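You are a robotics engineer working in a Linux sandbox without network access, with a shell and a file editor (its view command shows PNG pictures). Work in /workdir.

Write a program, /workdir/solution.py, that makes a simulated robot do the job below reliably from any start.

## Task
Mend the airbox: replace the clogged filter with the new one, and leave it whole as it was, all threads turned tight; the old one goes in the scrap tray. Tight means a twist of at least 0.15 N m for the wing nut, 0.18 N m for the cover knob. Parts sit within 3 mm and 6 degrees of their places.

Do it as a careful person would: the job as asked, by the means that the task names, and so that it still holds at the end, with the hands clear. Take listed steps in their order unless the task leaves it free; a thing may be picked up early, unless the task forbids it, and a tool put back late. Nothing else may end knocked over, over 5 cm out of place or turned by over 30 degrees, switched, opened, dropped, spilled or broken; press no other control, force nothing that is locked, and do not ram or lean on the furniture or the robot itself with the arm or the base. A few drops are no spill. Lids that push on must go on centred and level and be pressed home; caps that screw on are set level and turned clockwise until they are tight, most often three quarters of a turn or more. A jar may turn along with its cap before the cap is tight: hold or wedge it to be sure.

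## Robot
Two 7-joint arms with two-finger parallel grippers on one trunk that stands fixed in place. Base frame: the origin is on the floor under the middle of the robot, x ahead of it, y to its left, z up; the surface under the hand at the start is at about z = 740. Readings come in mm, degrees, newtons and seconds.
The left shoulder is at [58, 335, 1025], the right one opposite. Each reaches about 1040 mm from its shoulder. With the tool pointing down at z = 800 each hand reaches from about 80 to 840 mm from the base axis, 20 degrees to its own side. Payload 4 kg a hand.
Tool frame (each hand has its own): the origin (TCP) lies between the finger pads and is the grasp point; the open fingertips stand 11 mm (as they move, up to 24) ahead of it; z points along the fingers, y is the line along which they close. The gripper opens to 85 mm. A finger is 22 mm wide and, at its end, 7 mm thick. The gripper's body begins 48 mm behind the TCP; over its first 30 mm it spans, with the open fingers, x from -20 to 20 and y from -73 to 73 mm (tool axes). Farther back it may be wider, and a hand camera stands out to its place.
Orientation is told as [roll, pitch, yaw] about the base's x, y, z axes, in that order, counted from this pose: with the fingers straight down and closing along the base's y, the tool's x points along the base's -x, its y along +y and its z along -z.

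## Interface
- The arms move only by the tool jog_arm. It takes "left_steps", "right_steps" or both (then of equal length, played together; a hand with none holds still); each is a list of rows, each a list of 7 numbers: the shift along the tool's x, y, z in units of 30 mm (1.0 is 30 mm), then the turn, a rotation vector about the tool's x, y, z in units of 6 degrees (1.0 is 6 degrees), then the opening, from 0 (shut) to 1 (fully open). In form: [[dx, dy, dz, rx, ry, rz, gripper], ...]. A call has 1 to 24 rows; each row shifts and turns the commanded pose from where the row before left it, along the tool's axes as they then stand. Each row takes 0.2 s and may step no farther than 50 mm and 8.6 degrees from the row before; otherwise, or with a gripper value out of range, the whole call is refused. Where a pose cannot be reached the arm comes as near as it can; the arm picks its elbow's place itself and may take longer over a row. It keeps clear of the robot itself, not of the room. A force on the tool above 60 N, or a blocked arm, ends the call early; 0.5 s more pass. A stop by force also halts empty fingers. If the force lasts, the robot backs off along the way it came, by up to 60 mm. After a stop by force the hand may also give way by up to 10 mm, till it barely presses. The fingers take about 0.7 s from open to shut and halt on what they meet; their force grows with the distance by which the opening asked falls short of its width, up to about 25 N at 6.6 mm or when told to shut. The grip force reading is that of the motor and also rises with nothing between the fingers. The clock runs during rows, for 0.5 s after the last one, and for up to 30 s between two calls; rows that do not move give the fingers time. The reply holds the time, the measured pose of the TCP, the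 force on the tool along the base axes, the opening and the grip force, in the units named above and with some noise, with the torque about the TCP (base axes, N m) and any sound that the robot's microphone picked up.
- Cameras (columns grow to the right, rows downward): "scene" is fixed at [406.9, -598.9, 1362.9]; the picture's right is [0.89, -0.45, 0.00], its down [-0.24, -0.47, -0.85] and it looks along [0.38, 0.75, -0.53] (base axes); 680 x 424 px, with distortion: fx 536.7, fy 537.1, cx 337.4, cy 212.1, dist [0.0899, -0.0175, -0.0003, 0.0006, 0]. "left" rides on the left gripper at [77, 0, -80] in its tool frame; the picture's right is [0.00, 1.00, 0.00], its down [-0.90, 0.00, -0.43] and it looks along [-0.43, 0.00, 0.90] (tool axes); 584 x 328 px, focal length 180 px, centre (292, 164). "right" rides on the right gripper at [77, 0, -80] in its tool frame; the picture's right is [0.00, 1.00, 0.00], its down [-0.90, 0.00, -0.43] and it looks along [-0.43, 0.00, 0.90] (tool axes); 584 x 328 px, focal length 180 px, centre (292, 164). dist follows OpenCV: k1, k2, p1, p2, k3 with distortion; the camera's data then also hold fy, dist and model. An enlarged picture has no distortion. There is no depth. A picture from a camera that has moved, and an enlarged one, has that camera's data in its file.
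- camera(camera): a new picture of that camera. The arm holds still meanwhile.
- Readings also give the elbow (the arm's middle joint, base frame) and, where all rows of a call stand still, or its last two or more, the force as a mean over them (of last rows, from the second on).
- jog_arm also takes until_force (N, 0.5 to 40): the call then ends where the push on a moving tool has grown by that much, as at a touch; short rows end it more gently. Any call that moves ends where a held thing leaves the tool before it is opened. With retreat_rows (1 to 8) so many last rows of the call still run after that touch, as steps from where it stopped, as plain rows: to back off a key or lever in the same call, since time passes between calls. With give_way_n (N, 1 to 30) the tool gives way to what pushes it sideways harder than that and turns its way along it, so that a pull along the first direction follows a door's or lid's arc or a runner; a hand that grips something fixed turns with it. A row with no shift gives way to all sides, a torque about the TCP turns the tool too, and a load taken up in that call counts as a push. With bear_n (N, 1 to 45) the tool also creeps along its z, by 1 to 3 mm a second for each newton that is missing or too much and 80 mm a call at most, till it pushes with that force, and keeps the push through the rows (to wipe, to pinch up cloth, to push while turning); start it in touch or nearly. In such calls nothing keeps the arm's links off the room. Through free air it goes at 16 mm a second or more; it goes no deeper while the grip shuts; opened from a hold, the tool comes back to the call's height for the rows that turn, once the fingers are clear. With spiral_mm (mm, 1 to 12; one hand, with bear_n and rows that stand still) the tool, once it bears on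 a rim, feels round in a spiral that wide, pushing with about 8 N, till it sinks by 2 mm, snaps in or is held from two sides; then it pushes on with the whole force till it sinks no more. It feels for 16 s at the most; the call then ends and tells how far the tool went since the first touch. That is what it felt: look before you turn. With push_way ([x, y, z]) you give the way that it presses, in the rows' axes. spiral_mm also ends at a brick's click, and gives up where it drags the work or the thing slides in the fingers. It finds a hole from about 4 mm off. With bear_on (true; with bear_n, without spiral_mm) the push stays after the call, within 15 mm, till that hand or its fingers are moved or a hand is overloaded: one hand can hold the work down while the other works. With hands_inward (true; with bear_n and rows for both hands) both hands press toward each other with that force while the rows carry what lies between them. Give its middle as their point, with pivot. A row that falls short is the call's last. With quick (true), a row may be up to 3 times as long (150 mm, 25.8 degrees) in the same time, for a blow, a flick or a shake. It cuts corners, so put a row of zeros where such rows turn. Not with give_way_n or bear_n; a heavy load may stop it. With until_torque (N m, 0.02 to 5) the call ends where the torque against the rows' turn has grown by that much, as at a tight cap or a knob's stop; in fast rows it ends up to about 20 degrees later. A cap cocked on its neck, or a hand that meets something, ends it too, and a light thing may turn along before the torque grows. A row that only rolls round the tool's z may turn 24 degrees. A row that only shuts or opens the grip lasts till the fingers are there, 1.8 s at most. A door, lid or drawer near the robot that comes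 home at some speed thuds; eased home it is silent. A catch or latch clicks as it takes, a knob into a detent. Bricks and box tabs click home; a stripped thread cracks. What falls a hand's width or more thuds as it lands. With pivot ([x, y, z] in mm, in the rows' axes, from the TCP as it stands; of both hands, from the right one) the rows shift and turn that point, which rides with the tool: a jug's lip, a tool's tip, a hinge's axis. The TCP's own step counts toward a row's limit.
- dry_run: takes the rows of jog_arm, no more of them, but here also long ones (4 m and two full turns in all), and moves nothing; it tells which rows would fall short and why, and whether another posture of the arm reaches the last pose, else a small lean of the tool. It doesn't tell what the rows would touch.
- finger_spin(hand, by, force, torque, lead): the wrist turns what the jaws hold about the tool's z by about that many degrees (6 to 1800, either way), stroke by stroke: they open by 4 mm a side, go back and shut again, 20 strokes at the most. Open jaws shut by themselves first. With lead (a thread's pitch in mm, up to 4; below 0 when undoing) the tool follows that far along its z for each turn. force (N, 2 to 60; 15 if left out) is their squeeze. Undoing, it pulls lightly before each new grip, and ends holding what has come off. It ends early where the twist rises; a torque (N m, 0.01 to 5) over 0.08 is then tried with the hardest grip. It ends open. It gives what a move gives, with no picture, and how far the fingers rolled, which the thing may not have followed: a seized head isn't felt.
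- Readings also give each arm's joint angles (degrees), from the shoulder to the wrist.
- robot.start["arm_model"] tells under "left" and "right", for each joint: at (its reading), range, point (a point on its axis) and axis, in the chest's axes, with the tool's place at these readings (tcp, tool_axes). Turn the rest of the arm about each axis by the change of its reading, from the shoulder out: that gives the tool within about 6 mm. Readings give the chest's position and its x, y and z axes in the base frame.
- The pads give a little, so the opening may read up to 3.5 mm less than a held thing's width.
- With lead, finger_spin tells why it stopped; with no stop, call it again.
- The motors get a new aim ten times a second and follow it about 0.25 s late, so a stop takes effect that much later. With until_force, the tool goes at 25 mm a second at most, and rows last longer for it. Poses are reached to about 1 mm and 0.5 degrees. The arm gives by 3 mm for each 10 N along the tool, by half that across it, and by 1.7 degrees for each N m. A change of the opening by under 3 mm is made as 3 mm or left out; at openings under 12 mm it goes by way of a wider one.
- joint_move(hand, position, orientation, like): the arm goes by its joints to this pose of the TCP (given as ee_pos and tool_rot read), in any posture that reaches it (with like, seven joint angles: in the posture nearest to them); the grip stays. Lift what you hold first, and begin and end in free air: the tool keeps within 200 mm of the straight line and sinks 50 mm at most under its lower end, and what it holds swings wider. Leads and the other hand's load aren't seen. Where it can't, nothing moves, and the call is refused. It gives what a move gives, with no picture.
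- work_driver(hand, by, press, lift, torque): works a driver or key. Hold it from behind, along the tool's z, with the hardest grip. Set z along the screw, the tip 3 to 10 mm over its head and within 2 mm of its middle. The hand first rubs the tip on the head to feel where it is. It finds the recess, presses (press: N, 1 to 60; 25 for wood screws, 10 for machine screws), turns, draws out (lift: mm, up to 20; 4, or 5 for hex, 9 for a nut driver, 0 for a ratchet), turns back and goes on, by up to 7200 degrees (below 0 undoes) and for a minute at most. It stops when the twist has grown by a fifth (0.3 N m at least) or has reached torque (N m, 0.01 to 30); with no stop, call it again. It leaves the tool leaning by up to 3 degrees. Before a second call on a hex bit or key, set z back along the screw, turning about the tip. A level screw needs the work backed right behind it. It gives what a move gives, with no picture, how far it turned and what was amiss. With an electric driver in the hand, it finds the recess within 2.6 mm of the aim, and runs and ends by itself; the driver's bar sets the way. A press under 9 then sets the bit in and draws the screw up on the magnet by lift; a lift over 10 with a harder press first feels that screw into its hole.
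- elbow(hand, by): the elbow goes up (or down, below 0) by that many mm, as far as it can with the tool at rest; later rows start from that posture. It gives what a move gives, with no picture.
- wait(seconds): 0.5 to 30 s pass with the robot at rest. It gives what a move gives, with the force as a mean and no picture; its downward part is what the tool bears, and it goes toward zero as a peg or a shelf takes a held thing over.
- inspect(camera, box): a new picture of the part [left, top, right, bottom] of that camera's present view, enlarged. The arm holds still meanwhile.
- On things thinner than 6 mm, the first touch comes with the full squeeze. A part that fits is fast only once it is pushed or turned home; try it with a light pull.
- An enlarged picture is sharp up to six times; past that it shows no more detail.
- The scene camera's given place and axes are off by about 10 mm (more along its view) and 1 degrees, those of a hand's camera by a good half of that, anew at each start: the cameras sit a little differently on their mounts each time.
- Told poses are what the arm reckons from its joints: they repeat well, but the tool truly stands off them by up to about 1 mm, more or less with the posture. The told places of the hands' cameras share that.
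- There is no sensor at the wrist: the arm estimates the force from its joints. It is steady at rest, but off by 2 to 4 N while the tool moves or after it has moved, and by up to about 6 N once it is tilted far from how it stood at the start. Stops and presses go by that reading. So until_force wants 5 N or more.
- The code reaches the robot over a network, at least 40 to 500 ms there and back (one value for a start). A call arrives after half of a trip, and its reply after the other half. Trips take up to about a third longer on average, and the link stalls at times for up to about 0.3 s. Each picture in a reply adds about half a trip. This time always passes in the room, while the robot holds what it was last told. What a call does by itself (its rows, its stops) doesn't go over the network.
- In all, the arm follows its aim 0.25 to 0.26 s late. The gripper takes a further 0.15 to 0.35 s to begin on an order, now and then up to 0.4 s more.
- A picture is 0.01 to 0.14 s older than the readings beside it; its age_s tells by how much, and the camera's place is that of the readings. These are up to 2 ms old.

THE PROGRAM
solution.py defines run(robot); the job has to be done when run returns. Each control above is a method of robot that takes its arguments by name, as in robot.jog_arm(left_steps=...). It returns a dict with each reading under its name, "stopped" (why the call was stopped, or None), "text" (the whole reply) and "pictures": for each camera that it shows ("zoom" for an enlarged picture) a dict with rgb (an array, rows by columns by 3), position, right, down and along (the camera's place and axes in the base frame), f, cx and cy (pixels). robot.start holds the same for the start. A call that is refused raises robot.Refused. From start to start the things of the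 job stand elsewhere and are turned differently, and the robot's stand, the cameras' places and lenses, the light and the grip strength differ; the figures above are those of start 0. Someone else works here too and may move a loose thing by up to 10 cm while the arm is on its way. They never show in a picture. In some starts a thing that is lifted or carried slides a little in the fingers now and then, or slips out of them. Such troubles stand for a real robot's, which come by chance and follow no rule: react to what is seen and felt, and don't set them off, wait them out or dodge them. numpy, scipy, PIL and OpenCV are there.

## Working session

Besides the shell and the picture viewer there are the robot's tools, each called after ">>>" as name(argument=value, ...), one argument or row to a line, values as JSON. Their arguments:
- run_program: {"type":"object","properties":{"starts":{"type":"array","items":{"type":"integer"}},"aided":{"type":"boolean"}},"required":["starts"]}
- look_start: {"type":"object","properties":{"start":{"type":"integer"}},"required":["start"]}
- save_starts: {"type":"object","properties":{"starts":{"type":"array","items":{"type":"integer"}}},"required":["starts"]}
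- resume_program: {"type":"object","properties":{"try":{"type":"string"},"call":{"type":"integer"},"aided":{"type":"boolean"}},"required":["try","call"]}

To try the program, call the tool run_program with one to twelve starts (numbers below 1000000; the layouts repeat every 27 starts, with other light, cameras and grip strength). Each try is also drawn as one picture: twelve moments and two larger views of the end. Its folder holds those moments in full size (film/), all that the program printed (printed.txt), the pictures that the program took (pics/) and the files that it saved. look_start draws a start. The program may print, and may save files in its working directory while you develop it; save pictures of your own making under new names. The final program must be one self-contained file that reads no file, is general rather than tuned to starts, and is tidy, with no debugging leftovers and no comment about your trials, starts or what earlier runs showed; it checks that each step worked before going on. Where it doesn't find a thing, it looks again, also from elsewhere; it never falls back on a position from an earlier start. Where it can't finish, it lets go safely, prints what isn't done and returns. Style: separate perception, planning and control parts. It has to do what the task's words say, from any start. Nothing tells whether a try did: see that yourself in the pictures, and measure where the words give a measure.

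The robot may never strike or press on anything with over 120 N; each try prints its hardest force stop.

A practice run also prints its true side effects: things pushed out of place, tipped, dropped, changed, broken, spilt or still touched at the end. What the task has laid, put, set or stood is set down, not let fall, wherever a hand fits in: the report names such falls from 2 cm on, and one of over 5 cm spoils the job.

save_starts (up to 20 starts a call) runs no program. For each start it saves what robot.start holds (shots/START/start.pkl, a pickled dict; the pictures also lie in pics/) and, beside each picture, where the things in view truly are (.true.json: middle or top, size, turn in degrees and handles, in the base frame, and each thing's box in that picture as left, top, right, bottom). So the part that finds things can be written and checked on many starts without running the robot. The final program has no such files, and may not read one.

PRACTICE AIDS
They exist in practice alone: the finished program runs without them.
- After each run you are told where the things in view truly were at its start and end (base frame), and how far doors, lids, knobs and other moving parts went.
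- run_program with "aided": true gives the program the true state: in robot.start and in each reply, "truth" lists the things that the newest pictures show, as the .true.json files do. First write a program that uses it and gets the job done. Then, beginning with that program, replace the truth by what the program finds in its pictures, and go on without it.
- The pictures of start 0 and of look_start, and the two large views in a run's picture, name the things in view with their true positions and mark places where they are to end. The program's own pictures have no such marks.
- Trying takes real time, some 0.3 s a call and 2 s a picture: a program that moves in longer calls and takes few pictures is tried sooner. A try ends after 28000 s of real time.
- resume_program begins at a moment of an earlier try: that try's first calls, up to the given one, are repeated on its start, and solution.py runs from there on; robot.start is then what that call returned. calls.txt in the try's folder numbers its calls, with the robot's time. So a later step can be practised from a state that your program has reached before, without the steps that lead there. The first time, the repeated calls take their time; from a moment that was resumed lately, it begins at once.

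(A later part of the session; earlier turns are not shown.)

>>> run_program(
  starts=[1,2,3,4,5,6,7,8,9,10,11,12],
  aided=true,
)

```text
start 1: the program ran to its end; ended at 42 s after 36 calls; force stops 0; side effects: none; picture: runs/017_start1/film.png
truly, at the start (base frame, mm): new filter middle [616.0, -230.0, 765.0], turned -17.0 degrees; airbox cover middle [650.0, 0.0, 819.0], turned -90.0 degrees; cover knob middle [650.0, 0.0, 878.0], turned -90.0 degrees; scrap tray top [635.0, 250.0, 744.0], turned -54.0 degrees; scrap tray middle [635.0, 250.0, 755.0], turned -54.0 degrees
truly, at the end (base frame, mm): new filter middle [616.0, -230.0, 765.0], turned -17.0 degrees; airbox cover middle [650.0, 0.0, 819.0], turned -90.0 degrees; cover knob middle [650.0, 0.0, 878.0], turned -90.0 degrees; scrap tray top [635.0, 250.0, 744.0], turned -54.0 degrees; scrap tray middle [635.0, 250.0, 755.0], turned -54.0 degrees; leaflet middle [955.0, 108.0, 873.0], turned -79.0 degrees
-11.38, 753.76, -0.0, 0.0, -156.17] TRUE [650.0, 0.0] 770.0 -90.0 0
#23 t27 r survey>measure_airbox>hand_over>travel><genexpr>>move n11 d[0.0, 0.1, -20.0] r-75 g85  -> [662.8, -11.3, 924.4] [-0.1, 0.1, 97.9] F[0.1, 1.4, 0.6] Mz-0.15 w85.3 j7 -112  
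   ~ off [-0.1, 0.8, -0.4] [-0.1, 0.1, -0.1] 
#24 t28 r survey>measure_airbox n1 d[-0.0, 0.0, -0.0] r-0 g85  -> [662.9, -11.2, 924.3] [-0.1, 0.1, 98.1] F[0.1, 1.4, 0.4] Mz-0.16 w85.3 j7 -112  
   ~ off [-0.0, 0.9, -0.5] [-0.1, 0.1, 0.1] 
   LOC #26 survey>measure_airbox cover NONE shares [0.48, 0.47, 0.43] col 0.52 pose [664.46, -6.92, 759.44, 0.0, -0.0, -151.67] TRUE [650.0, 0.0] 770.0 -90.0 0
#27 t33 r survey>measure_airbox>hand_over>travel><genexpr>>move n15 d[-0.1, -0.1, 30.0] r110 g85  -> [663.3, -11.7, 954.5] [0.0, 1.0, -152.1] F[-0.1, 0.9, -1.2] Mz-0.22 w85.3 j7 -4  
   ~ off [0.5, 0.3, -0.3] [0.0, 0.0, -0.1] 
#28 t34 r survey>measure_airbox n1 d[-0.0, 0.0, -0.0] r-0 g85  -> [663.3, -11.6, 954.4] [0.0, 0.9, -152.1] F[-0.1, 0.9, -1.3] Mz-0.23 w85.3 j7 -4  
   ~ off [0.5, 0.4, -0.4] [0.0, -0.1, -0.1] 
   LOC #30 survey>measure_airbox cover NONE shares [0.36, 0.34, 0.33] col 0.43 pose [650.32, 8.12, 776.67, -0.0, 0.0, -161.85] TRUE [650.0, 0.0] 770.0 -90.0 0
#31 t38 r survey>measure_airbox>hand_over>travel><genexpr>>move n10 d[0.1, -0.1, -15.0] r75 g85  -> [663.2, -12.0, 939.6] [0.1, 0.1, -76.9] F[0.9, 0.7, 2.0] Mz-0.17 w85.3 j7 69  
   ~ off [0.4, 0.1, -0.2] [0.1, 0.1, 0.1] 
#32 t39 r survey>measure_airbox n1 d[-0.0, 0.0, -0.0] r-0 g85  -> [663.3, -12.0, 939.7] [0.0, 0.1, -77.0] F[0.9, 0.5, 1.9] Mz-0.17 w85.3 j7 69  
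   ~ off [0.5, 0.1, -0.1] [0.0, 0.1, -0.0] 
   LOC #34 survey>measure_airbox cover NONE shares [0.36, 0.32, 0.31] col 0.5 pose [669.81, -4.4, 773.73, 0.0, -0.0, -163.41] TRUE [650.0, 0.0] 770.0 -90.0 0
stopping: the airbox could not be measured
#35 t41 l give_up>move n1 d[-0.0, 0.0, -0.0] r0 g85  -> [349.4, 400.1, 1030.2] [-0.1, -0.1, 62.4] F[0.1, 0.5, 0.5] Mz0.00 w85.3 j7 131  
   ~ off [0.3, -0.1, 0.2] [-0.1, -0.1, -0.2] 
#36 t42 r give_up>move n1 d[-0.0, 0.0, -0.0] r-0 g85  -> [663.2, -12.0, 939.7] [0.0, 0.1, -77.0] F[0.8, 0.6, 1.9] Mz-0.18 w85.3 j7 69  
   ~ off [0.4, 0.1, -0.1] [0.0, 0.1, -0.0] 
not done: find the airbox, the new filter and the tray; take off the cover knob; take off the cover; take off the wing nut; take off the sealing plate; put the clogged filter in the tray; fit the new filter; fit the sealing plate; fit the wing nut; fit the cover; fit the cover knob
real seconds 46

start 2: the program ran to its end; ended at 199 s after 103 calls; force stops 0; side effects: ac cover is still touched; picture: runs/017_start2/film.png
truly, at the start (base frame, mm): new filter middle [496.0, -143.0, 765.0], turned -13.0 degrees; airbox cover middle [600.0, 0.0, 819.0], turned -90.0 degrees; cover knob middle [600.0, 0.0, 878.0], turned -90.0 degrees; scrap tray top [623.0, 206.0, 744.0], turned -119.0 degrees; scrap tray middle [623.0, 206.0, 755.0], turned -119.0 degrees
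truly, at the end (base frame, mm): new filter middle [496.0, -143.0, 765.0], turned -13.0 degrees; airbox cover middle [474.0, 272.0, 813.0], turned -9.0 degrees; cover knob middle [457.0, 53.0, 750.0], turned -153.0 degrees; scrap tray top [623.0, 206.0, 744.0], turned -119.0 degrees; scrap tray middle [623.0, 206.0, 755.0], turned -119.0 degrees
, 0.43] col 1.0 pose [600.7, 0.9, 887.67, 0.19, -0.01, -89.5] inhand [0.13, -0.01, -107.7, -0.01, 0.09, -180.0] TRUE [600.0, 1.0] 888.0 -90.0 0
#98 t193 l set_aside>put_down>travel>follow n22 d[260.9, 4.2, -110.2] r81 g0  -> [449.9, 274.9, 885.2] [0.0, 0.0, 171.5] F[0.0, 0.0, 0.4] Mz-0.04 w38.1 j7 28  
   ~ off [-0.4, 0.4, -0.6] [0.0, -0.1, 0.2] h 37.4
#99 t195 l set_aside>put_down>lower>shift>move n6 d[0.0, 0.0, -26.0] r0 g0 {'until_force': 7} -> [449.7, 275.0, 869.8] [-0.1, 0.0, 171.3] F[0.3, -0.3, 2.1] Mz0.07 w38.1 j7 30 STOP stopped in row 6 (left hand): the force on the tool changed by as much as was asked; the commanded pose now lies on the row's line, as far along as the tool got 
   ~ off [-0.6, 0.5, -0.0] [-0.1, -0.1, 0.0] h 22.0
#100 t196 l set_aside>put_down>lower>shift>move n3 d[0.0, 0.0, -10.0] r0 g0 {'until_force': 7} -> [449.7, 275.0, 869.8] [-0.1, 0.0, 171.3] F[0.5, -0.1, 1.8] Mz0.13 w38.1 j7 30 STOP stopped in row 3 (left hand): the force on the tool changed by as much as was asked; the commanded pose now lies on the row's line, as far along as the tool got 
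   ~ off [-0.6, 0.5, 0.0] [-0.1, -0.1, 0.0] h 22.0
stopping: the cover does not come to rest where it should
#101 t196 l give_up>put_down>travel><genexpr>>move n1 d[-0.0, -0.0, 16.0] r0 g0  -> [450.3, 274.6, 885.8] [-0.1, 0.0, 171.3] F[-1.0, -2.1, -1.7] Mz0.05 w38.1 j7 28  
   ~ off [-0.0, 0.1, 0.0] [-0.1, -0.1, 0.0] h 38.0
#102 t198 l give_up>put_down>lower>shift>move n6 d[0.0, 0.0, -26.0] r0 g0 {'until_force': 7} -> [449.0, 274.8, 869.8] [-0.1, 0.0, 171.3] F[-1.0, -0.6, 1.5] Mz0.04 w38.1 j7 29 STOP stopped in row 6 (left hand): the force on the tool changed by as much as was asked; the commanded pose now lies on the row's line, as far along as the tool got 
   ~ off [-1.3, 0.3, -0.0] [-0.1, -0.1, 0.0] h 22.0
#103 t199 l give_up>put_down>lower>shift>move n3 d[0.0, 0.0, -10.0] r0 g0 {'until_force': 7} -> [449.8, 275.0, 869.8] [-0.1, 0.0, 171.3] F[-0.8, 0.0, 1.3] Mz-0.18 w38.1 j7 29 STOP stopped in row 3 (left hand): the force on the tool changed by as much as was asked; the commanded pose now lies on the row's line, as far along as the tool got 
   ~ off [-0.5, 0.5, 0.0] [-0.1, -0.1, 0.0] h 22.0
while letting go: the cover does not come to rest where it should
not done: take off the cover; take off the wing nut; take off the sealing plate; put the clogged filter in the tray; fit the new filter; fit the sealing plate; fit the wing nut; fit the cover; fit the cover knob
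real seconds 269

start 3: the program ran to its end; ended at 1089 s after 501 calls; force stops 0; side effects: none; picture: runs/017_start3/film.png
truly, at the start (base frame, mm): new filter middle [779.0, -283.0, 765.0], turned -173.0 degrees; airbox cover middle [650.0, 0.0, 819.0], turned -90.0 degrees; cover knob middle [650.0, 0.0, 878.0], turned -90.0 degrees; scrap tray top [676.0, 203.0, 744.0], turned -108.0 degrees; scrap tray middle [676.0, 203.0, 755.0], turned -108.0 degrees
truly, at the end (base frame, mm): new filter middle [650.0, -1.0, 795.0], turned 90.0 degrees; airbox cover middle [650.0, -1.0, 819.0], turned -90.0 degrees; cover knob middle [650.0, 0.0, 878.0], turned -111.0 degrees; clogged filter middle [677.0, 202.0, 769.0], turned 71.0 degrees; scrap tray top [676.0, 203.0, 744.0], turned -108.0 degrees
] F[1.6, 2.0, 0.4] Mz0.21 w32.8 j7 -92  
   ~ off [0.0, 0.0, 0.0] [0.0, 0.0, 1.0] h 128.3
#490 t1074 l mount>screw_down>tighten n4 d[-0.0, 0.0, -0.0] r-2 g0  -> [650.3, -0.2, 894.3] [0.0, 0.1, -106.1] F[1.4, 2.2, 0.0] Mz0.06 w32.8 j7 -89  
   ~ off [-0.1, 0.0, 0.0] [0.0, 0.0, 1.1] h 128.3
#491 t1075 l mount>screw_down>tighten n4 d[-0.0, 0.0, -0.0] r-2 g0  -> [650.4, -0.2, 894.2] [0.1, 0.1, -108.5] F[0.8, 0.5, 1.0] Mz0.31 w33.3 j7 -87  
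   ~ off [0.0, 0.0, -0.1] [0.1, 0.0, 1.2] h 128.2
#492 t1077 l mount>screw_down>tighten n4 d[-0.0, 0.0, -0.0] r-3 g0  -> [650.4, -0.2, 894.2] [0.1, 0.0, -111.0] F[0.4, 0.4, -0.1] Mz0.24 w33.3 j7 -84  
   ~ off [0.0, 0.0, -0.1] [0.1, -0.1, 1.2] h 128.2
#493 t1078 l mount>screw_down>tighten n4 d[-0.0, 0.0, -0.0] r-2 g0  -> [650.4, -0.2, 894.1] [0.1, 0.0, -113.4] F[0.7, 1.4, -0.9] Mz0.28 w33.3 j7 -82  
   ~ off [0.0, 0.0, -0.2] [0.1, -0.1, 1.3] h 128.1
#494 t1080 l mount>screw_down>tighten n4 d[-0.0, 0.0, -0.0] r-3 g0  -> [650.5, 0.0, 894.1] [0.1, 0.0, -116.0] F[0.7, 1.6, 0.3] Mz0.29 w33.9 j7 -80  
   ~ off [0.1, 0.2, -0.2] [0.1, -0.1, 1.2] h 128.1
#495 t1081 l mount>screw_down>tighten>open n2 d[-0.0, 0.0, -0.0] r-0 g52  -> [650.5, 0.0, 894.1] [0.1, 0.0, -117.0] F[0.4, 1.4, -0.5] Mz-0.24 w52.8 j7 -78  
   ~ off [0.1, 0.2, -0.2] [0.1, -0.1, 0.2] 
#496 t1082 l mount>screw_down>tighten n3 d[-0.0, 0.0, -0.0] r-0 g52  -> [650.5, 0.1, 894.0] [0.1, 0.0, -117.0] F[0.4, 1.6, -0.4] Mz-0.24 w52.8 j7 -78  
   ~ off [0.1, 0.3, -0.3] [0.1, -0.1, 0.2] 
#497 t1083 l mount>shift>move n2 d[-0.1, -0.0, 30.0] r-0 g52  -> [650.1, -0.3, 925.1] [0.1, 0.0, -117.0] F[1.0, 1.3, -0.9] Mz-0.10 w52.8 j7 -80  
   ~ off [-0.3, -0.1, 0.8] [0.1, -0.1, 0.2] 
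#498 t1084 l mount>find_on_stud>hand_over>travel><genexpr>>move n1 d[-0.3, -0.0, 4.7] r0 g52  -> [650.2, -0.3, 929.0] [0.1, 0.0, -117.0] F[0.7, 1.0, -1.5] Mz-0.19 w52.8 j7 -80  
   ~ off [-0.3, -0.4, -0.0] [0.1, 0.0, 0.2] 
   LOC #499 mount>find_on_stud>look cover knob ok shares [0.9, 0.89, 0.6] col 1.0 pose [650.65, -0.76, 867.27, 0.0, -0.0, -112.03] TRUE [650.0, 0.0] 868.0 -111.0 0
done: fit the cover knob
#500 t1085 l park>move n1 d[-0.0, 0.0, 11.0] r0 g52  -> [650.7, 0.4, 939.7] [0.1, 0.0, -117.0] F[-1.0, -0.4, -1.8] Mz-0.10 w52.8 j7 -81  
   ~ off [0.2, 0.3, -0.3] [0.1, 0.0, 0.2] 
#501 t1089 l park>travel><genexpr>>move n13 d[-348.4, -343.9, 90.0] r42 g52  -> [349.0, 398.6, 1031.2] [0.0, 0.1, -75.0] F[-0.4, 2.4, 0.2] Mz-0.06 w52.8 j7 -97  
   ~ off [-1.0, -2.0, 1.2] [-0.0, 0.1, 0.1] 
real seconds 1094

start 4: the program ran to its end; ended at 994 s after 488 calls; force stops 0; side effects: none; picture: runs/017_start4/film.png
truly, at the start (base frame, mm): new filter middle [648.0, -74.0, 765.0], turned -37.0 degrees; airbox cover middle [600.0, 100.0, 819.0], turned -90.0 degrees; cover knob middle [600.0, 100.0, 878.0], turned -90.0 degrees; scrap tray top [646.0, 369.0, 744.0], turned -110.0 degrees
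truly, at the end (base frame, mm): new filter middle [601.0, 100.0, 795.0], turned -91.0 degrees; airbox cover middle [600.0, 100.0, 819.0], turned -90.0 degrees; cover knob middle [600.0, 100.0, 878.0], turned -110.0 degrees; clogged filter middle [646.0, 369.0, 769.0], turned 70.0 degrees; scrap tray middle [646.0, 369.0, 755.0], turned -110.0 degrees
22 w32.9 j7 -71  
   ~ off [0.0, 0.0, -0.1] [0.0, 0.0, 0.4] h 128.2
#477 t981 l mount>screw_down>tighten n4 d[-0.0, 0.0, -0.0] r-3 g0  -> [600.0, 100.1, 894.3] [0.0, 0.2, -101.4] F[-1.7, 0.6, 1.2] Mz0.21 w32.9 j7 -69  
   ~ off [0.0, 0.0, -0.1] [0.0, 0.0, 0.8] h 128.2
#478 t982 l mount>screw_down>tighten n4 d[-0.0, 0.0, -0.0] r-3 g0  -> [600.0, 100.1, 894.3] [0.1, 0.1, -104.0] F[-0.6, -0.6, 0.8] Mz0.20 w32.9 j7 -66  
   ~ off [0.0, 0.0, -0.1] [0.1, -0.1, 0.7] h 128.2
#479 t983 l mount>screw_down>tighten n4 d[-0.0, 0.0, -0.0] r-2 g0  -> [599.9, 99.8, 894.1] [0.1, 0.1, -106.4] F[-2.4, -1.0, -1.5] Mz0.39 w32.9 j7 -64  
   ~ off [-0.1, -0.3, -0.3] [0.1, -0.1, 0.8] h 128.0
#480 t985 l mount>screw_down>tighten n4 d[-0.0, 0.0, -0.0] r-2 g0  -> [599.9, 99.8, 894.1] [0.0, 0.1, -108.8] F[-1.7, 0.5, 0.5] Mz0.35 w32.9 j7 -62  
   ~ off [-0.1, -0.3, -0.3] [0.0, -0.1, 0.9] h 128.0
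#481 t986 l mount>screw_down>tighten n4 d[-0.0, 0.0, -0.0] r-3 g0  -> [599.9, 99.8, 894.0] [0.1, 0.1, -111.4] F[-0.9, -3.2, 0.8] Mz0.71 w32.9 j7 -60  
   ~ off [-0.1, -0.3, -0.4] [0.2, -0.1, 0.8] h 127.9
#482 t988 l mount>screw_down>tighten>open n2 d[-0.0, 0.0, -0.0] r-0 g52  -> [599.9, 99.8, 894.1] [0.1, 0.1, -111.9] F[-2.0, -2.7, 2.1] Mz0.15 w52.0 j7 -59  
   ~ off [-0.1, -0.3, -0.3] [0.2, -0.1, 0.3] 
#483 t989 l mount>screw_down>tighten n3 d[-0.0, 0.0, -0.0] r-0 g52  -> [599.9, 99.8, 894.0] [0.0, 0.1, -111.9] F[-2.0, -2.7, 2.1] Mz0.15 w52.0 j7 -59  
   ~ off [-0.1, -0.3, -0.4] [0.1, -0.1, 0.3] 
#484 t990 l mount>shift>move n2 d[-0.1, -0.0, 30.0] r-0 g52  -> [599.4, 100.1, 924.3] [0.1, 0.2, -111.9] F[-0.1, -2.5, -0.6] Mz0.07 w52.0 j7 -60  
   ~ off [-0.6, -0.0, -0.1] [0.2, 0.0, 0.3] 
#485 t990 l mount>find_on_stud>hand_over>travel><genexpr>>move n1 d[0.3, -0.0, 4.7] r-0 g52  -> [599.8, 99.7, 929.3] [0.1, 0.1, -111.9] F[-0.1, -2.2, 2.2] Mz0.08 w52.0 j7 -60  
   ~ off [-0.1, -0.1, 0.2] [0.1, 0.1, 0.3] 
   LOC #486 mount>find_on_stud>look cover knob ok shares [0.86, 0.86, 0.63] col 1.0 pose [599.49, 99.9, 867.52, -0.0, -0.0, -109.7] TRUE [600.0, 100.0] 868.0 -110.0 0
done: fit the cover knob
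#487 t992 l park>move n1 d[-0.0, 0.0, 11.0] r-0 g52  -> [600.2, 100.0, 940.5] [0.1, 0.1, -111.8] F[-2.8, -2.6, -0.3] Mz0.14 w52.0 j7 -61  
   ~ off [0.3, 0.2, 0.4] [0.1, 0.1, 0.4] 
#488 t994 l park>travel><genexpr>>move n11 d[-268.5, -274.3, 90.0] r36 g52  -> [349.3, 398.2, 1029.8] [-0.2, -0.1, -76.2] F[-0.6, -3.1, 1.7] Mz-0.01 w52.0 j7 -53  
   ~ off [-1.1, -1.6, -0.3] [-0.2, -0.1, 0.0] 
real seconds 1002

start 5: the program ran to its end; ended at 1003 s after 484 calls; force stops 0; side effects: none; picture: runs/017_start5/film.png
truly, at the start (base frame, mm): new filter middle [472.0, -18.0, 765.0], turned 122.0 degrees; airbox cover middle [600.0, 0.0, 819.0], turned -90.0 degrees; cover knob middle [600.0, 0.0, 878.0], turned -90.0 degrees; scrap tray top [471.0, 183.0, 744.0], turned -83.0 degrees; scrap tray middle [471.0, 183.0, 755.0], turned -83.0 degrees
truly, at the end (base frame, mm): new filter middle [601.0, 0.0, 795.0], turned 91.0 degrees; airbox cover middle [600.0, 0.0, 819.0], turned -90.0 degrees; cover knob middle [600.0, 0.0, 878.0], turned -113.0 degrees; clogged filter middle [469.0, 185.0, 769.0], turned -82.0 degrees; scrap tray top [471.0, 183.0, 744.0], turned -83.0 degrees; scrap tray middle [471.0, 183.0, 755.0], turned -83.0 degrees
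ose is now the measured one 
   ~ off [0.0, 0.0, 0.0] [0.0, 0.0, 0.0] h 128.4
#473 t989 l mount>screw_down>tighten n4 d[-0.0, 0.0, -0.0] r-2 g0  -> [600.1, 0.2, 894.4] [0.1, -0.4, -105.1] F[-0.5, 0.4, -0.7] Mz0.02 w32.9 j7 -79  
   ~ off [0.0, 0.0, -0.1] [-0.0, -0.1, 1.1] h 128.3
#474 t990 l mount>screw_down>tighten n4 d[-0.0, 0.0, -0.0] r-2 g0  -> [600.1, 0.2, 894.3] [0.1, -0.4, -107.7] F[-1.4, 1.1, 0.3] Mz0.08 w32.9 j7 -77  
   ~ off [0.0, 0.0, -0.2] [-0.0, -0.1, 1.0] h 128.2
#475 t992 l mount>screw_down>tighten n4 d[-0.0, 0.0, -0.0] r-3 g0  -> [600.1, 0.2, 894.2] [0.1, -0.4, -110.0] F[-1.1, -0.3, 1.3] Mz0.12 w32.9 j7 -75  
   ~ off [0.0, 0.0, -0.3] [-0.0, -0.1, 1.2] h 128.1
#476 t993 l mount>screw_down>tighten n4 d[-0.0, 0.0, -0.0] r-3 g0  -> [600.1, 0.2, 894.1] [0.1, -0.4, -112.4] F[0.5, -2.9, 0.8] Mz0.39 w32.9 j7 -72  
   ~ off [0.0, 0.0, -0.4] [-0.0, -0.1, 1.3] h 128.0
#477 t994 l mount>screw_down>tighten n4 d[-0.0, 0.0, -0.0] r-3 g0  -> [600.0, 0.2, 893.9] [0.1, -0.4, -114.9] F[0.2, -1.5, 1.4] Mz0.64 w33.2 j7 -70  
   ~ off [-0.1, 0.0, -0.6] [-0.1, -0.1, 1.3] h 127.8
#478 t996 l mount>screw_down>tighten>open n2 d[-0.0, 0.0, -0.0] r-0 g52  -> [600.1, 0.2, 894.8] [0.1, -0.4, -116.0] F[-0.2, 0.5, -0.1] Mz-0.18 w51.4 j7 -69  
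   ~ off [0.0, 0.0, 0.3] [-0.1, -0.1, 0.2] 
#479 t997 l mount>screw_down>tighten n3 d[-0.0, 0.0, -0.0] r-0 g52  -> [600.1, 0.2, 894.7] [0.1, -0.4, -115.9] F[-0.3, 0.5, -0.1] Mz-0.18 w51.4 j7 -69  
   ~ off [0.0, 0.0, 0.2] [-0.1, -0.1, 0.3] 
#480 t998 l mount>shift>move n2 d[0.1, 0.1, 30.0] r0 g52  -> [599.9, 0.3, 924.4] [0.1, -0.4, -115.9] F[-0.6, 0.4, -0.3] Mz0.02 w51.4 j7 -71  
   ~ off [-0.2, 0.1, -0.1] [-0.1, -0.1, 0.3] 
#481 t999 l mount>find_on_stud>hand_over>travel><genexpr>>move n1 d[-0.3, 0.0, 4.6] r0 g52  -> [600.2, 0.3, 929.0] [0.1, 0.1, -116.0] F[-1.4, 0.4, 0.0] Mz-0.15 w51.4 j7 -71  
   ~ off [-0.0, -0.2, -0.1] [0.1, 0.1, 0.2] 
   LOC #482 mount>find_on_stud>look cover knob ok shares [0.92, 0.9, 0.44] col 1.0 pose [600.5, 0.18, 867.15, -0.0, -0.0, -112.08] TRUE [600.0, 0.0] 868.0 -113.0 0
done: fit the cover knob
#483 t1000 l park>move n1 d[-0.0, 0.0, 11.0] r-0 g52  -> [600.1, 1.1, 939.8] [0.1, 0.1, -115.9] F[-0.7, -0.2, -0.4] Mz-0.28 w51.4 j7 -71  
   ~ off [-0.1, 0.6, -0.3] [0.1, 0.1, 0.3] 
#484 t1003 l park>travel><genexpr>>move n12 d[-362.3, -283.2, 90.0] r44 g52  -> [346.0, 398.3, 1029.6] [-0.1, 0.0, -71.7] F[-0.2, -1.8, -0.5] Mz-0.14 w51.4 j7 -58  
   ~ off [-3.7, -1.5, -0.5] [-0.1, -0.0, 0.3] 
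real seconds 1010

start 6: the program ran to its end; ended at 198 s after 104 calls; force stops 0; side effects: ac cover is still touched; picture: runs/017_start6/film.png
truly, at the start (base frame, mm): new filter middle [802.0, 268.0, 765.0], turned 24.0 degrees; airbox cover middle [566.0, 424.0, 819.0], turned -45.0 degrees; cover knob middle [566.0, 424.0, 878.0], turned -45.0 degrees; scrap tray top [478.0, 659.0, 744.0], turned -55.0 degrees; scrap tray middle [478.0, 659.0, 755.0], turned -55.0 degrees
truly, at the end (base frame, mm): new filter middle [802.0, 268.0, 765.0], turned 24.0 degrees; sealing plate middle [565.0, 425.0, 825.0], turned -48.0 degrees; airbox cover middle [638.0, 265.0, 812.0], turned -7.0 degrees; wing nut middle [566.0, 424.0, 839.0], turned -45.0 degrees; cover knob middle [405.0, 500.0, 750.0], turned -154.0 degrees; clogged filter middle [565.0, 424.0, 795.0], turned -49.0 degrees; scrap tray top [478.0, 659.0, 744.0], turned -55.0 degrees
 col 1.0 pose [566.53, 423.24, 888.26, 0.1, 0.1, -45.69] inhand [-0.22, -0.01, -107.69, -0.01, 0.06, 179.91] TRUE [566.0, 424.0] 888.0 -45.0 0
#99 t191 l set_aside>put_down>travel>follow n15 d[-151.6, 94.3, -110.3] r39 g0  -> [661.1, 260.8, 884.9] [-0.2, 0.1, 173.2] F[0.2, -0.5, 0.0] Mz0.01 w38.5 j7 18  
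   ~ off [1.5, 0.3, -0.7] [-0.2, 0.0, 0.3] h 37.3
#100 t193 l set_aside>put_down>lower>shift>move n6 d[0.0, 0.0, -26.0] r0 g0 {'until_force': 7} -> [661.9, 261.2, 870.2] [-0.2, 0.0, 173.1] F[-0.9, 0.1, -0.2] Mz0.02 w38.5 j7 18 STOP stopped in row 6 (left hand): the force on the tool changed by as much as was asked; the commanded pose now lies on the row's line, as far along as the tool got 
   ~ off [2.3, 0.7, -0.0] [-0.2, -0.1, 0.2] h 22.6
#101 t194 l set_aside>put_down>lower>shift>move n3 d[0.0, 0.0, -10.6] r0 g0 {'until_force': 7} -> [661.7, 261.1, 870.2] [-0.2, 0.1, 173.1] F[-0.3, -0.2, -0.5] Mz-0.04 w38.5 j7 18 STOP stopped in row 3 (left hand): the force on the tool changed by as much as was asked; the commanded pose now lies on the row's line, as far along as the tool got 
   ~ off [2.1, 0.6, 0.0] [-0.2, 0.0, 0.2] h 22.6
stopping: the cover does not come to rest where it should
#102 t195 l give_up>put_down>travel><genexpr>>move n1 d[-0.0, -0.0, 15.4] r-0 g0  -> [660.6, 260.9, 885.1] [-0.2, 0.1, 173.1] F[-0.3, 0.2, -1.4] Mz0.13 w38.5 j7 18  
   ~ off [1.0, 0.4, -0.5] [-0.2, 0.0, 0.2] h 37.5
#103 t197 l give_up>put_down>lower>shift>move n6 d[0.0, 0.0, -26.0] r0 g0 {'until_force': 7} -> [660.8, 260.9, 870.1] [-0.3, 0.1, 173.1] F[-0.5, -0.4, -1.3] Mz0.33 w38.0 j7 18 STOP stopped in row 6 (left hand): the force on the tool changed by as much as was asked; the commanded pose now lies on the row's line, as far along as the tool got 
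   ~ off [1.2, 0.4, -0.0] [-0.3, 0.0, 0.2] h 22.5
#104 t198 l give_up>put_down>lower>shift>move n3 d[0.0, 0.0, -10.5] r0 g0 {'until_force': 7} -> [660.8, 260.9, 870.0] [-0.3, 0.1, 173.1] F[0.1, -0.8, -1.3] Mz0.17 w38.0 j7 18 STOP stopped in row 3 (left hand): the force on the tool changed by as much as was asked; the commanded pose now lies on the row's line, as far along as the tool got 
   ~ off [1.2, 0.4, -0.0] [-0.3, 0.0, 0.2] h 22.4
while letting go: the cover does not come to rest where it should
not done: take off the cover; take off the wing nut; take off the sealing plate; put the clogged filter in the tray; fit the new filter; fit the sealing plate; fit the wing nut; fit the cover; fit the cover knob
real seconds 265

start 7: the program ran to its end; ended at 534 s after 252 calls; force stops 0; side effects: none; picture: runs/017_start7/film.png
truly, at the start (base frame, mm): new filter middle [504.0, -309.0, 765.0], turned -148.0 degrees; airbox cover middle [650.0, -50.0, 819.0], turned -90.0 degrees; cover knob middle [650.0, -50.0, 878.0], turned -90.0 degrees; scrap tray top [729.0, 200.0, 744.0], turned -126.0 degrees
truly, at the end (base frame, mm): new filter middle [504.0, -309.0, 765.0], turned -148.0 degrees; sealing plate middle [541.0, 94.0, 745.0], turned -80.0 degrees; airbox cover middle [704.0, -340.0, 789.0], turned 179.0 degrees; wing nut middle [539.0, -190.0, 749.0], turned 174.0 degrees; cover knob middle [645.0, -205.0, 750.0], turned 132.0 degrees; clogged filter middle [484.0, 52.0, 765.0], turned -160.0 degrees; scrap tray top [729.0, 200.0, 744.0], turned -126.0 degrees; leaflet middle [926.0, -174.0, 873.0], turned -85.0 degrees; scrap tray middle [729.0, 200.0, 755.0], turned -126.0 degrees
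.1] 
#242 t514 l scrap>take_off>make_room_for>park>travel><genexpr>>move n14 d[515.7, 108.2, 111.0] r46 g85  -> [351.0, 400.2, 1029.6] [-0.1, 0.1, 135.9] F[0.7, -0.5, 1.9] Mz-0.10 w85.0 j7 58  
   ~ off [1.5, -0.1, -0.6] [-0.1, 0.1, -0.0] 
#243 t517 r scrap>take_off>find_on_stud>hand_over>travel><genexpr>>move n12 d[-322.7, -317.0, -117.0] r38 g66  -> [649.8, -47.6, 912.4] [-0.1, -0.3, -154.3] F[1.0, -1.0, -0.7] Mz-0.17 w66.3 j7 -9  
   ~ off [0.4, 1.5, -0.4] [-0.1, -0.3, -0.0] 
   LOC #244 scrap>take_off>find_on_stud>look clogged filter NONE shares [0.37, 0.36, 0.36] col 1.0 pose [657.23, -50.09, 762.17, -0.0, -0.0, 69.83] TRUE [484.0, 52.0] 740.0 -160.0 0
#245 t520 r scrap>take_off>find_on_stud>hand_over>travel><genexpr>>move n7 d[-0.0, -0.0, -0.0] r50 g66  -> [648.9, -48.0, 912.4] [-0.4, -0.2, -104.2] F[0.9, 0.1, -1.3] Mz0.00 w66.3 j7 38  
   ~ off [-0.6, 1.1, -0.4] [-0.4, -0.2, 0.1] 
   LOC #246 scrap>take_off>find_on_stud>look clogged filter NONE shares [0.33, 0.28, 0.27] col 1.0 pose [651.35, -46.24, 784.9, 0.0, 0.0, 73.63] TRUE [484.0, 52.0] 740.0 -160.0 0
#247 t525 r scrap>take_off>find_on_stud>hand_over>travel><genexpr>>move n14 d[-0.0, -0.0, -0.0] r-100 g66  -> [648.5, -47.1, 913.1] [-0.1, -0.4, 155.8] F[0.0, -2.0, -1.5] Mz-0.14 w66.3 j7 -56  
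   ~ off [-1.0, 2.0, 0.3] [-0.1, -0.4, 0.1] 
   LOC #248 scrap>take_off>find_on_stud>look clogged filter NONE shares [0.43, 0.4, 0.39] col 1.0 pose [652.47, -53.86, 752.62, 0.0, -0.0, 88.01] TRUE [484.0, 52.0] 740.0 -160.0 0
#249 t530 r scrap>take_off>find_on_stud>hand_over>travel><genexpr>>move n22 d[-0.0, 0.0, -0.0] r160 g66  -> [648.8, -48.5, 912.5] [-0.1, 0.2, -44.2] F[0.5, -1.1, -0.3] Mz-0.11 w66.3 j7 95  
   ~ off [-0.7, 0.6, -0.3] [-0.1, 0.2, 0.1] 
   LOC #250 scrap>take_off>find_on_stud>look clogged filter NONE shares [0.42, 0.42, 0.4] col 1.0 pose [649.53, -49.58, 765.72, -0.0, 0.0, 88.7] TRUE [484.0, 52.0] 740.0 -160.0 0
stopping: the clogged filter is not to be seen on the stud
#251 t533 l give_up>move n1 d[-0.0, 0.0, -0.0] r0 g85  -> [349.7, 400.4, 1029.8] [-0.1, 0.1, 135.9] F[0.2, 0.0, 0.8] Mz-0.05 w85.0 j7 58  
   ~ off [0.2, 0.1, -0.4] [-0.1, 0.1, -0.0] 
#252 t534 r give_up>move n1 d[-0.0, 0.0, 27.0] r0 g66  -> [648.7, -48.6, 939.2] [-0.1, 0.2, -44.3] F[-0.2, 0.7, -0.1] Mz-0.15 w66.3 j7 96  
   ~ off [-0.8, 0.5, -0.6] [-0.1, 0.2, -0.0] 
not done: put the clogged filter in the tray; fit the new filter; fit the sealing plate; fit the wing nut; fit the cover; fit the cover knob
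real seconds 532

start 8: the program ran to its end; ended at 1059 s after 482 calls; force stops 0; side effects: none; picture: runs/017_start8/film.png
truly, at the start (base frame, mm): new filter middle [542.0, 5.0, 765.0], turned 167.0 degrees; airbox cover middle [650.0, 50.0, 819.0], turned -90.0 degrees; cover knob middle [650.0, 50.0, 878.0], turned -90.0 degrees; scrap tray top [608.0, 256.0, 744.0], turned -111.0 degrees; scrap tray middle [608.0, 256.0, 755.0], turned -111.0 degrees
truly, at the end (base frame, mm): new filter middle [651.0, 51.0, 795.0], turned 91.0 degrees; airbox cover middle [650.0, 49.0, 819.0], turned -90.0 degrees; cover knob middle [650.0, 50.0, 878.0], turned -103.0 degrees; clogged filter middle [606.0, 254.0, 769.0], turned 69.0 degrees; scrap tray middle [608.0, 256.0, 755.0], turned -111.0 degrees
on n2 d[-0.0, 0.0, -0.0] r-0 g0  -> [650.2, 49.8, 894.1] [0.1, 0.2, -84.9] F[2.2, -1.4, 1.1] Mz-0.04 w32.4 j7 -99  
   ~ off [0.4, 0.0, -0.1] [0.1, 0.2, 0.1] 
#472 t1045 l mount>screw_down>tighten n23 d[-0.0, 0.0, -0.0] r-40 g0 {'until_torque': 0.35} -> [650.3, 49.9, 894.0] [0.0, 0.1, -97.5] F[0.3, -0.1, 1.9] Mz-0.07 w32.9 j7 -87 STOP stopped in row 7 (left hand): the torque grew by the amount asked; the commanded pose is now the measured one 
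   ~ off [0.0, 0.0, 0.0] [0.0, 0.0, 0.0] h 127.9
#473 t1046 l mount>screw_down>tighten n4 d[-0.0, 0.0, -0.0] r-2 g0  -> [650.3, 49.9, 894.0] [0.0, 0.1, -99.2] F[1.3, -0.7, 2.0] Mz0.24 w32.9 j7 -86  
   ~ off [0.0, 0.0, 0.0] [0.0, 0.0, 0.8] h 127.9
#474 t1048 l mount>screw_down>tighten n4 d[-0.0, 0.0, -0.0] r-2 g0  -> [650.3, 49.9, 894.0] [0.0, 0.1, -101.6] F[-0.3, 0.1, 0.8] Mz0.21 w32.9 j7 -84  
   ~ off [0.0, 0.0, 0.0] [0.0, 0.0, 0.9] h 127.9
#475 t1049 l mount>screw_down>tighten n4 d[-0.0, 0.0, -0.0] r-3 g0  -> [650.3, 49.9, 893.9] [0.0, 0.1, -104.1] F[0.1, -3.1, 1.7] Mz0.48 w32.9 j7 -81  
   ~ off [0.0, 0.0, -0.1] [0.0, 0.0, 0.9] h 127.8
#476 t1051 l mount>screw_down>tighten>open n2 d[-0.0, 0.0, -0.0] r-0 g52  -> [650.3, 49.9, 893.9] [0.1, 0.1, -104.6] F[0.5, -1.6, 0.3] Mz-0.01 w52.0 j7 -81  
   ~ off [0.0, 0.0, -0.1] [0.1, 0.0, 0.4] 
#477 t1052 l mount>screw_down>tighten n3 d[-0.0, 0.0, -0.0] r-0 g52  -> [650.3, 49.9, 893.9] [0.0, 0.1, -104.6] F[0.3, -1.6, 0.3] Mz-0.01 w52.0 j7 -81  
   ~ off [0.0, 0.0, -0.1] [0.0, 0.0, 0.4] 
#478 t1053 l mount>shift>move n2 d[-0.1, -0.0, 30.0] r0 g52  -> [650.1, 50.2, 924.2] [0.1, 0.1, -104.6] F[1.0, -1.7, 0.1] Mz0.03 w52.0 j7 -82  
   ~ off [-0.2, 0.3, 0.2] [0.1, 0.0, 0.4] 
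#479 t1054 l mount>find_on_stud>hand_over>travel><genexpr>>move n1 d[0.2, -0.2, 5.1] r-0 g52  -> [650.3, 49.7, 928.8] [0.1, 0.1, -104.6] F[2.0, -0.7, -1.0] Mz0.01 w52.0 j7 -82  
   ~ off [0.2, -0.0, -0.3] [0.1, 0.1, 0.4] 
   LOC #480 mount>find_on_stud>look cover knob ok shares [0.9, 0.9, 0.45] col 1.0 pose [650.36, 49.7, 867.18, 0.0, -0.0, -102.76] TRUE [650.0, 50.0] 868.0 -103.0 0
done: fit the cover knob
#481 t1055 l park>move n1 d[-0.0, 0.0, 11.0] r0 g52  -> [649.6, 49.9, 940.8] [0.1, 0.1, -104.6] F[-0.1, 0.4, 0.0] Mz-0.02 w52.0 j7 -83  
   ~ off [-0.5, 0.2, 0.7] [0.1, 0.1, 0.4] 
#482 t1059 l park>travel><genexpr>>move n12 d[-356.1, -279.8, 90.0] r38 g52  -> [347.2, 397.6, 1029.8] [-0.2, -0.1, -66.5] F[0.7, -0.8, 1.1] Mz0.03 w52.0 j7 -76  
   ~ off [-2.3, -2.0, -0.3] [-0.2, -0.1, 0.3] 
real seconds 1071

start 9: the program ran to its end; ended at 616 s after 344 calls; force stops 0; side effects: none; picture: runs/017_start9/film.png
truly, at the start (base frame, mm): new filter middle [614.0, -378.0, 765.0], turned 7.0 degrees; airbox cover middle [600.0, -100.0, 819.0], turned -90.0 degrees; cover knob middle [600.0, -100.0, 878.0], turned -90.0 degrees; scrap tray top [651.0, 144.0, 744.0], turned -74.0 degrees; scrap tray middle [651.0, 144.0, 755.0], turned -74.0 degrees
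truly, at the end (base frame, mm): new filter middle [605.0, -288.0, 780.0], turned 67.0 degrees; sealing plate middle [510.0, 64.0, 745.0], turned -78.0 degrees; airbox cover middle [465.0, -265.0, 789.0], turned -171.0 degrees; wing nut middle [690.0, -236.0, 749.0], turned 167.0 degrees; cover knob middle [604.0, -259.0, 750.0], turned 136.0 degrees; clogged filter middle [645.0, 146.0, 769.0], turned 106.0 degrees; scrap tray top [651.0, 144.0, 744.0], turned -74.0 degrees; leaflet middle [903.0, -32.0, 873.0], turned -96.0 degrees
22 g66  -> [601.9, -296.4, 935.2] [-0.2, -0.1, 83.6] F[0.4, -0.5, -0.4] Mz0.10 w66.3 j7 -98  
   ~ off [-0.6, 0.2, 0.4] [-0.2, -0.1, -0.5] 
   LOC #334 mount>pick_up>find_on_table>search>scan>look new filter ok shares [0.67, 0.64, 0.64] col 1.0 pose [603.27, -296.22, 751.53, -0.0, -0.0, 69.61] TRUE [604.0, -288.0] 736.0 64.0 24
#335 t604 r mount>pick_up>grasp>travel><genexpr>>move n23 d[-0.6, 0.0, -0.0] r165 g66  -> [602.6, -296.9, 934.8] [0.3, -0.1, -110.5] F[0.6, 0.9, -0.7] Mz0.02 w66.3 j7 47  
   ~ off [-0.7, -0.1, 0.0] [0.3, -0.1, -0.1] 
#336 t606 r mount>pick_up>grasp>move n4 d[0.0, 0.0, -117.0] r-0 g66  -> [602.1, -296.6, 817.4] [0.2, -0.1, -110.7] F[-0.1, 1.2, 0.7] Mz0.14 w66.3 j7 42  
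   ~ off [-1.2, 0.2, -0.4] [0.2, -0.1, -0.3] 
#337 t607 r mount>pick_up>grasp>move n3 d[-0.0, 0.0, -13.0] r-0 g66 {'until_force': 12} -> [602.7, -296.3, 804.8] [0.2, -0.1, -110.7] F[-0.8, 1.2, 1.4] Mz0.15 w66.3 j7 42  
   ~ off [-0.6, 0.5, 0.0] [0.2, -0.1, -0.3] 
#338 t608 r mount>pick_up>grasp>settle>move n2 d[0.2, 0.4, -0.0] r0 g66  -> [602.7, -296.6, 805.1] [0.3, -0.1, -110.7] F[-0.7, 1.1, 1.7] Mz0.15 w66.3 j7 42  
   ~ off [-0.8, 0.4, 0.3] [0.3, -0.1, -0.3] 
#339 t609 r mount>pick_up>grasp>settle>move n2 d[0.0, 0.4, -0.2] r-0 g66  -> [603.9, -297.0, 804.9] [0.2, -0.1, -110.7] F[-0.5, 1.2, 0.7] Mz0.13 w66.3 j7 42  
   ~ off [0.1, 0.2, 0.3] [0.2, -0.1, -0.3] 
#340 t610 r mount>pick_up>grasp>settle>move n2 d[0.0, -0.4, -0.1] r0 g66  -> [603.1, -296.9, 805.1] [0.3, -0.1, -110.7] F[-0.5, 1.0, 0.6] Mz0.10 w66.3 j7 42  
   ~ off [-0.4, 0.2, 0.6] [0.3, -0.1, -0.3] 
#341 t612 r mount>pick_up>grasp>shut_on n2 d[-0.0, 0.0, -0.0] r-0 g0  -> [603.2, -296.7, 806.0] [0.2, -0.1, -110.7] F[-1.3, 0.7, 2.5] Mz0.13 w56.1 j7 42  
   ~ off [-0.3, 0.4, 1.5] [0.2, -0.1, -0.3] 
stopping: the fingers missed the new filter
#342 t613 l give_up>move n1 d[-0.0, 0.0, -0.0] r-0 g66  -> [348.4, 399.4, 1029.8] [0.0, 0.0, 136.0] F[0.3, -1.1, 0.5] Mz-0.01 w66.3 j7 58  
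   ~ off [-2.0, -0.4, -0.3] [0.0, 0.0, 0.2] 
#343 t614 r give_up>open n2 d[-0.0, 0.0, -0.0] r-0 g85  -> [603.1, -296.8, 805.0] [0.2, -0.1, -110.7] F[-0.2, 1.2, 0.1] Mz0.12 w84.8 j7 42  
   ~ off [-0.4, 0.3, 0.5] [0.2, -0.1, -0.3] 
#344 t616 r give_up>move n4 d[-0.0, 0.0, 135.3] r0 g85  -> [602.6, -297.2, 939.7] [0.2, 0.0, -110.7] F[1.0, 0.4, -0.4] Mz0.08 w84.8 j7 47  
   ~ off [-0.9, -0.1, -0.1] [0.2, -0.0, -0.3] 
not done: fit the new filter; fit the sealing plate; fit the wing nut; fit the cover; fit the cover knob
real seconds 624

start 10: the program ran to its end; ended at 457 s after 239 calls; force stops 0; side effects: none; picture: runs/017_start10/film.png
truly, at the start (base frame, mm): new filter middle [493.0, -169.0, 765.0], turned 26.0 degrees; airbox cover middle [600.0, -50.0, 819.0], turned -90.0 degrees; cover knob middle [600.0, -50.0, 878.0], turned -90.0 degrees; scrap tray top [468.0, 167.0, 744.0], turned -117.0 degrees; scrap tray middle [468.0, 167.0, 755.0], turned -117.0 degrees
truly, at the end (base frame, mm): new filter middle [492.0, -169.0, 765.0], turned 25.0 degrees; sealing plate middle [705.0, -279.0, 745.0], turned -116.0 degrees; airbox cover middle [529.0, -327.0, 789.0], turned -176.0 degrees; wing nut middle [481.0, -70.0, 749.0], turned -125.0 degrees; cover knob middle [616.0, -204.0, 750.0], turned 134.0 degrees; clogged filter middle [571.0, 66.0, 767.0], turned -101.0 degrees; scrap tray top [468.0, 168.0, 744.0], turned -117.0 degrees; scrap tray middle [468.0, 168.0, 755.0], turned -117.0 degrees; leaflet middle [938.0, -68.0, 873.0], turned -92.0 degrees
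z-0.06 w65.9 j7 -6  
   ~ off [0.4, -0.2, -0.3] [0.2, -0.1, -0.3] 
   LOC #229 scrap>find_on_table>look scrap tray ok shares [0.87, 0.87, 0.87] col 1.0 pose [465.77, 167.44, 729.08, 0.0, -0.0, 63.53] TRUE [468.0, 168.0] 740.0 -117.0 0
#230 t443 r scrap>take_off>find_on_stud>hand_over>travel><genexpr>>move n7 d[72.7, 239.8, 3.0] r-36 g66  -> [599.6, -50.1, 912.7] [-0.3, 0.1, -152.5] F[-0.4, 1.6, -0.4] Mz0.02 w65.9 j7 -20  
   ~ off [-0.3, -0.1, -0.1] [-0.3, 0.1, -0.2] 
   LOC #231 scrap>take_off>find_on_stud>look clogged filter NONE shares [0.42, 0.41, 0.38] col 1.0 pose [604.19, -39.78, 767.36, -0.0, 0.0, -51.34] TRUE [571.0, 66.0] 740.0 -101.0 90
#232 t445 r scrap>take_off>find_on_stud>hand_over>travel><genexpr>>move n7 d[-0.0, 0.0, -0.0] r50 g66  -> [600.4, -50.4, 911.6] [0.0, 0.2, -102.2] F[-0.8, 1.7, -0.2] Mz-0.05 w65.9 j7 26  
   ~ off [0.5, -0.4, -1.2] [-0.0, 0.2, 0.1] 
   LOC #233 scrap>take_off>find_on_stud>look clogged filter NONE shares [0.58, 0.56, 0.54] col 1.0 pose [605.32, -39.76, 758.76, -0.0, -0.0, -83.42] TRUE [571.0, 66.0] 740.0 -101.0 90
#234 t449 r scrap>take_off>find_on_stud>hand_over>travel><genexpr>>move n14 d[-0.0, -0.0, -0.0] r-100 g66  -> [599.8, -50.1, 912.4] [0.1, 0.1, 157.7] F[-0.3, 1.1, -0.4] Mz-0.06 w65.9 j7 -66  
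   ~ off [-0.1, -0.1, -0.4] [0.1, 0.1, -0.0] 
   LOC #235 scrap>take_off>find_on_stud>look clogged filter NONE shares [0.38, 0.34, 0.33] col 1.0 pose [603.48, -35.25, 761.03, -0.0, 0.0, -11.27] TRUE [571.0, 66.0] 740.0 -101.0 90
#236 t455 r scrap>take_off>find_on_stud>hand_over>travel><genexpr>>move n22 d[-0.0, 0.0, -0.0] r160 g66  -> [599.9, -50.6, 912.2] [-0.1, -0.2, -42.1] F[0.8, -0.4, -0.2] Mz-0.13 w65.9 j7 82  
   ~ off [-0.0, -0.6, -0.6] [-0.1, -0.2, 0.2] 
   LOC #237 scrap>take_off>find_on_stud>look clogged filter NONE shares [0.61, 0.49, 0.47] col 1.0 pose [594.04, -37.59, 765.2, -0.0, 0.0, -90.68] TRUE [571.0, 66.0] 740.0 -101.0 90
stopping: the clogged filter is not to be seen on the stud
#238 t456 l give_up>move n1 d[-0.0, 0.0, -0.0] r-0 g85  -> [349.8, 400.3, 1030.0] [0.0, 0.2, 62.4] F[0.3, 1.3, 0.7] Mz-0.04 w85.1 j7 132  
   ~ off [-0.1, -0.1, 0.0] [0.0, 0.2, -0.2] 
#239 t457 r give_up>move n1 d[-0.0, 0.0, 27.0] r0 g66  -> [599.5, -49.5, 938.9] [-0.1, -0.2, -42.2] F[0.1, 0.0, -0.6] Mz0.06 w65.9 j7 84  
   ~ off [-0.4, 0.5, -0.9] [-0.1, -0.2, 0.1] 
not done: put the clogged filter in the tray; fit the new filter; fit the sealing plate; fit the wing nut; fit the cover; fit the cover knob
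real seconds 478

start 11: the program ran to its end; ended at 1109 s after 504 calls; force stops 0; side effects: none; picture: runs/017_start11/film.png
truly, at the start (base frame, mm): new filter middle [499.0, 40.0, 765.0], turned -176.0 degrees; airbox cover middle [650.0, 100.0, 819.0], turned -90.0 degrees; cover knob middle [650.0, 100.0, 878.0], turned -90.0 degrees; scrap tray top [644.0, 351.0, 744.0], turned -95.0 degrees; scrap tray middle [644.0, 351.0, 755.0], turned -95.0 degrees
truly, at the end (base frame, mm): new filter middle [651.0, 100.0, 795.0], turned 90.0 degrees; sealing plate middle [650.0, 100.0, 825.0], turned -89.0 degrees; airbox cover middle [650.0, 99.0, 819.0], turned -90.0 degrees; wing nut middle [650.0, 100.0, 839.0], turned 35.0 degrees; cover knob middle [650.0, 100.0, 878.0], turned 154.0 degrees; clogged filter middle [644.0, 352.0, 769.0], turned -95.0 degrees; scrap tray top [644.0, 351.0, 744.0], turned -95.0 degrees; scrap tray middle [644.0, 351.0, 755.0], turned -95.0 degrees
, 0.0, -0.0] r-0 g52  -> [650.3, 100.7, 894.5] [0.3, -0.2, 39.0] F[-1.5, 0.0, 0.5] Mz0.11 w52.0 j7 130  
   ~ off [0.0, -0.1, 0.0] [0.1, 0.0, -0.0] 
#494 t1093 l mount>screw_down>regrip n15 d[0.3, -0.5, -0.3] r240 g52  -> [650.2, 100.1, 893.6] [0.0, 0.1, -81.0] F[-0.2, -2.1, 3.4] Mz0.13 w52.0 j7 -94  
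   ~ off [0.3, -0.3, -0.6] [0.0, 0.1, -0.0] 
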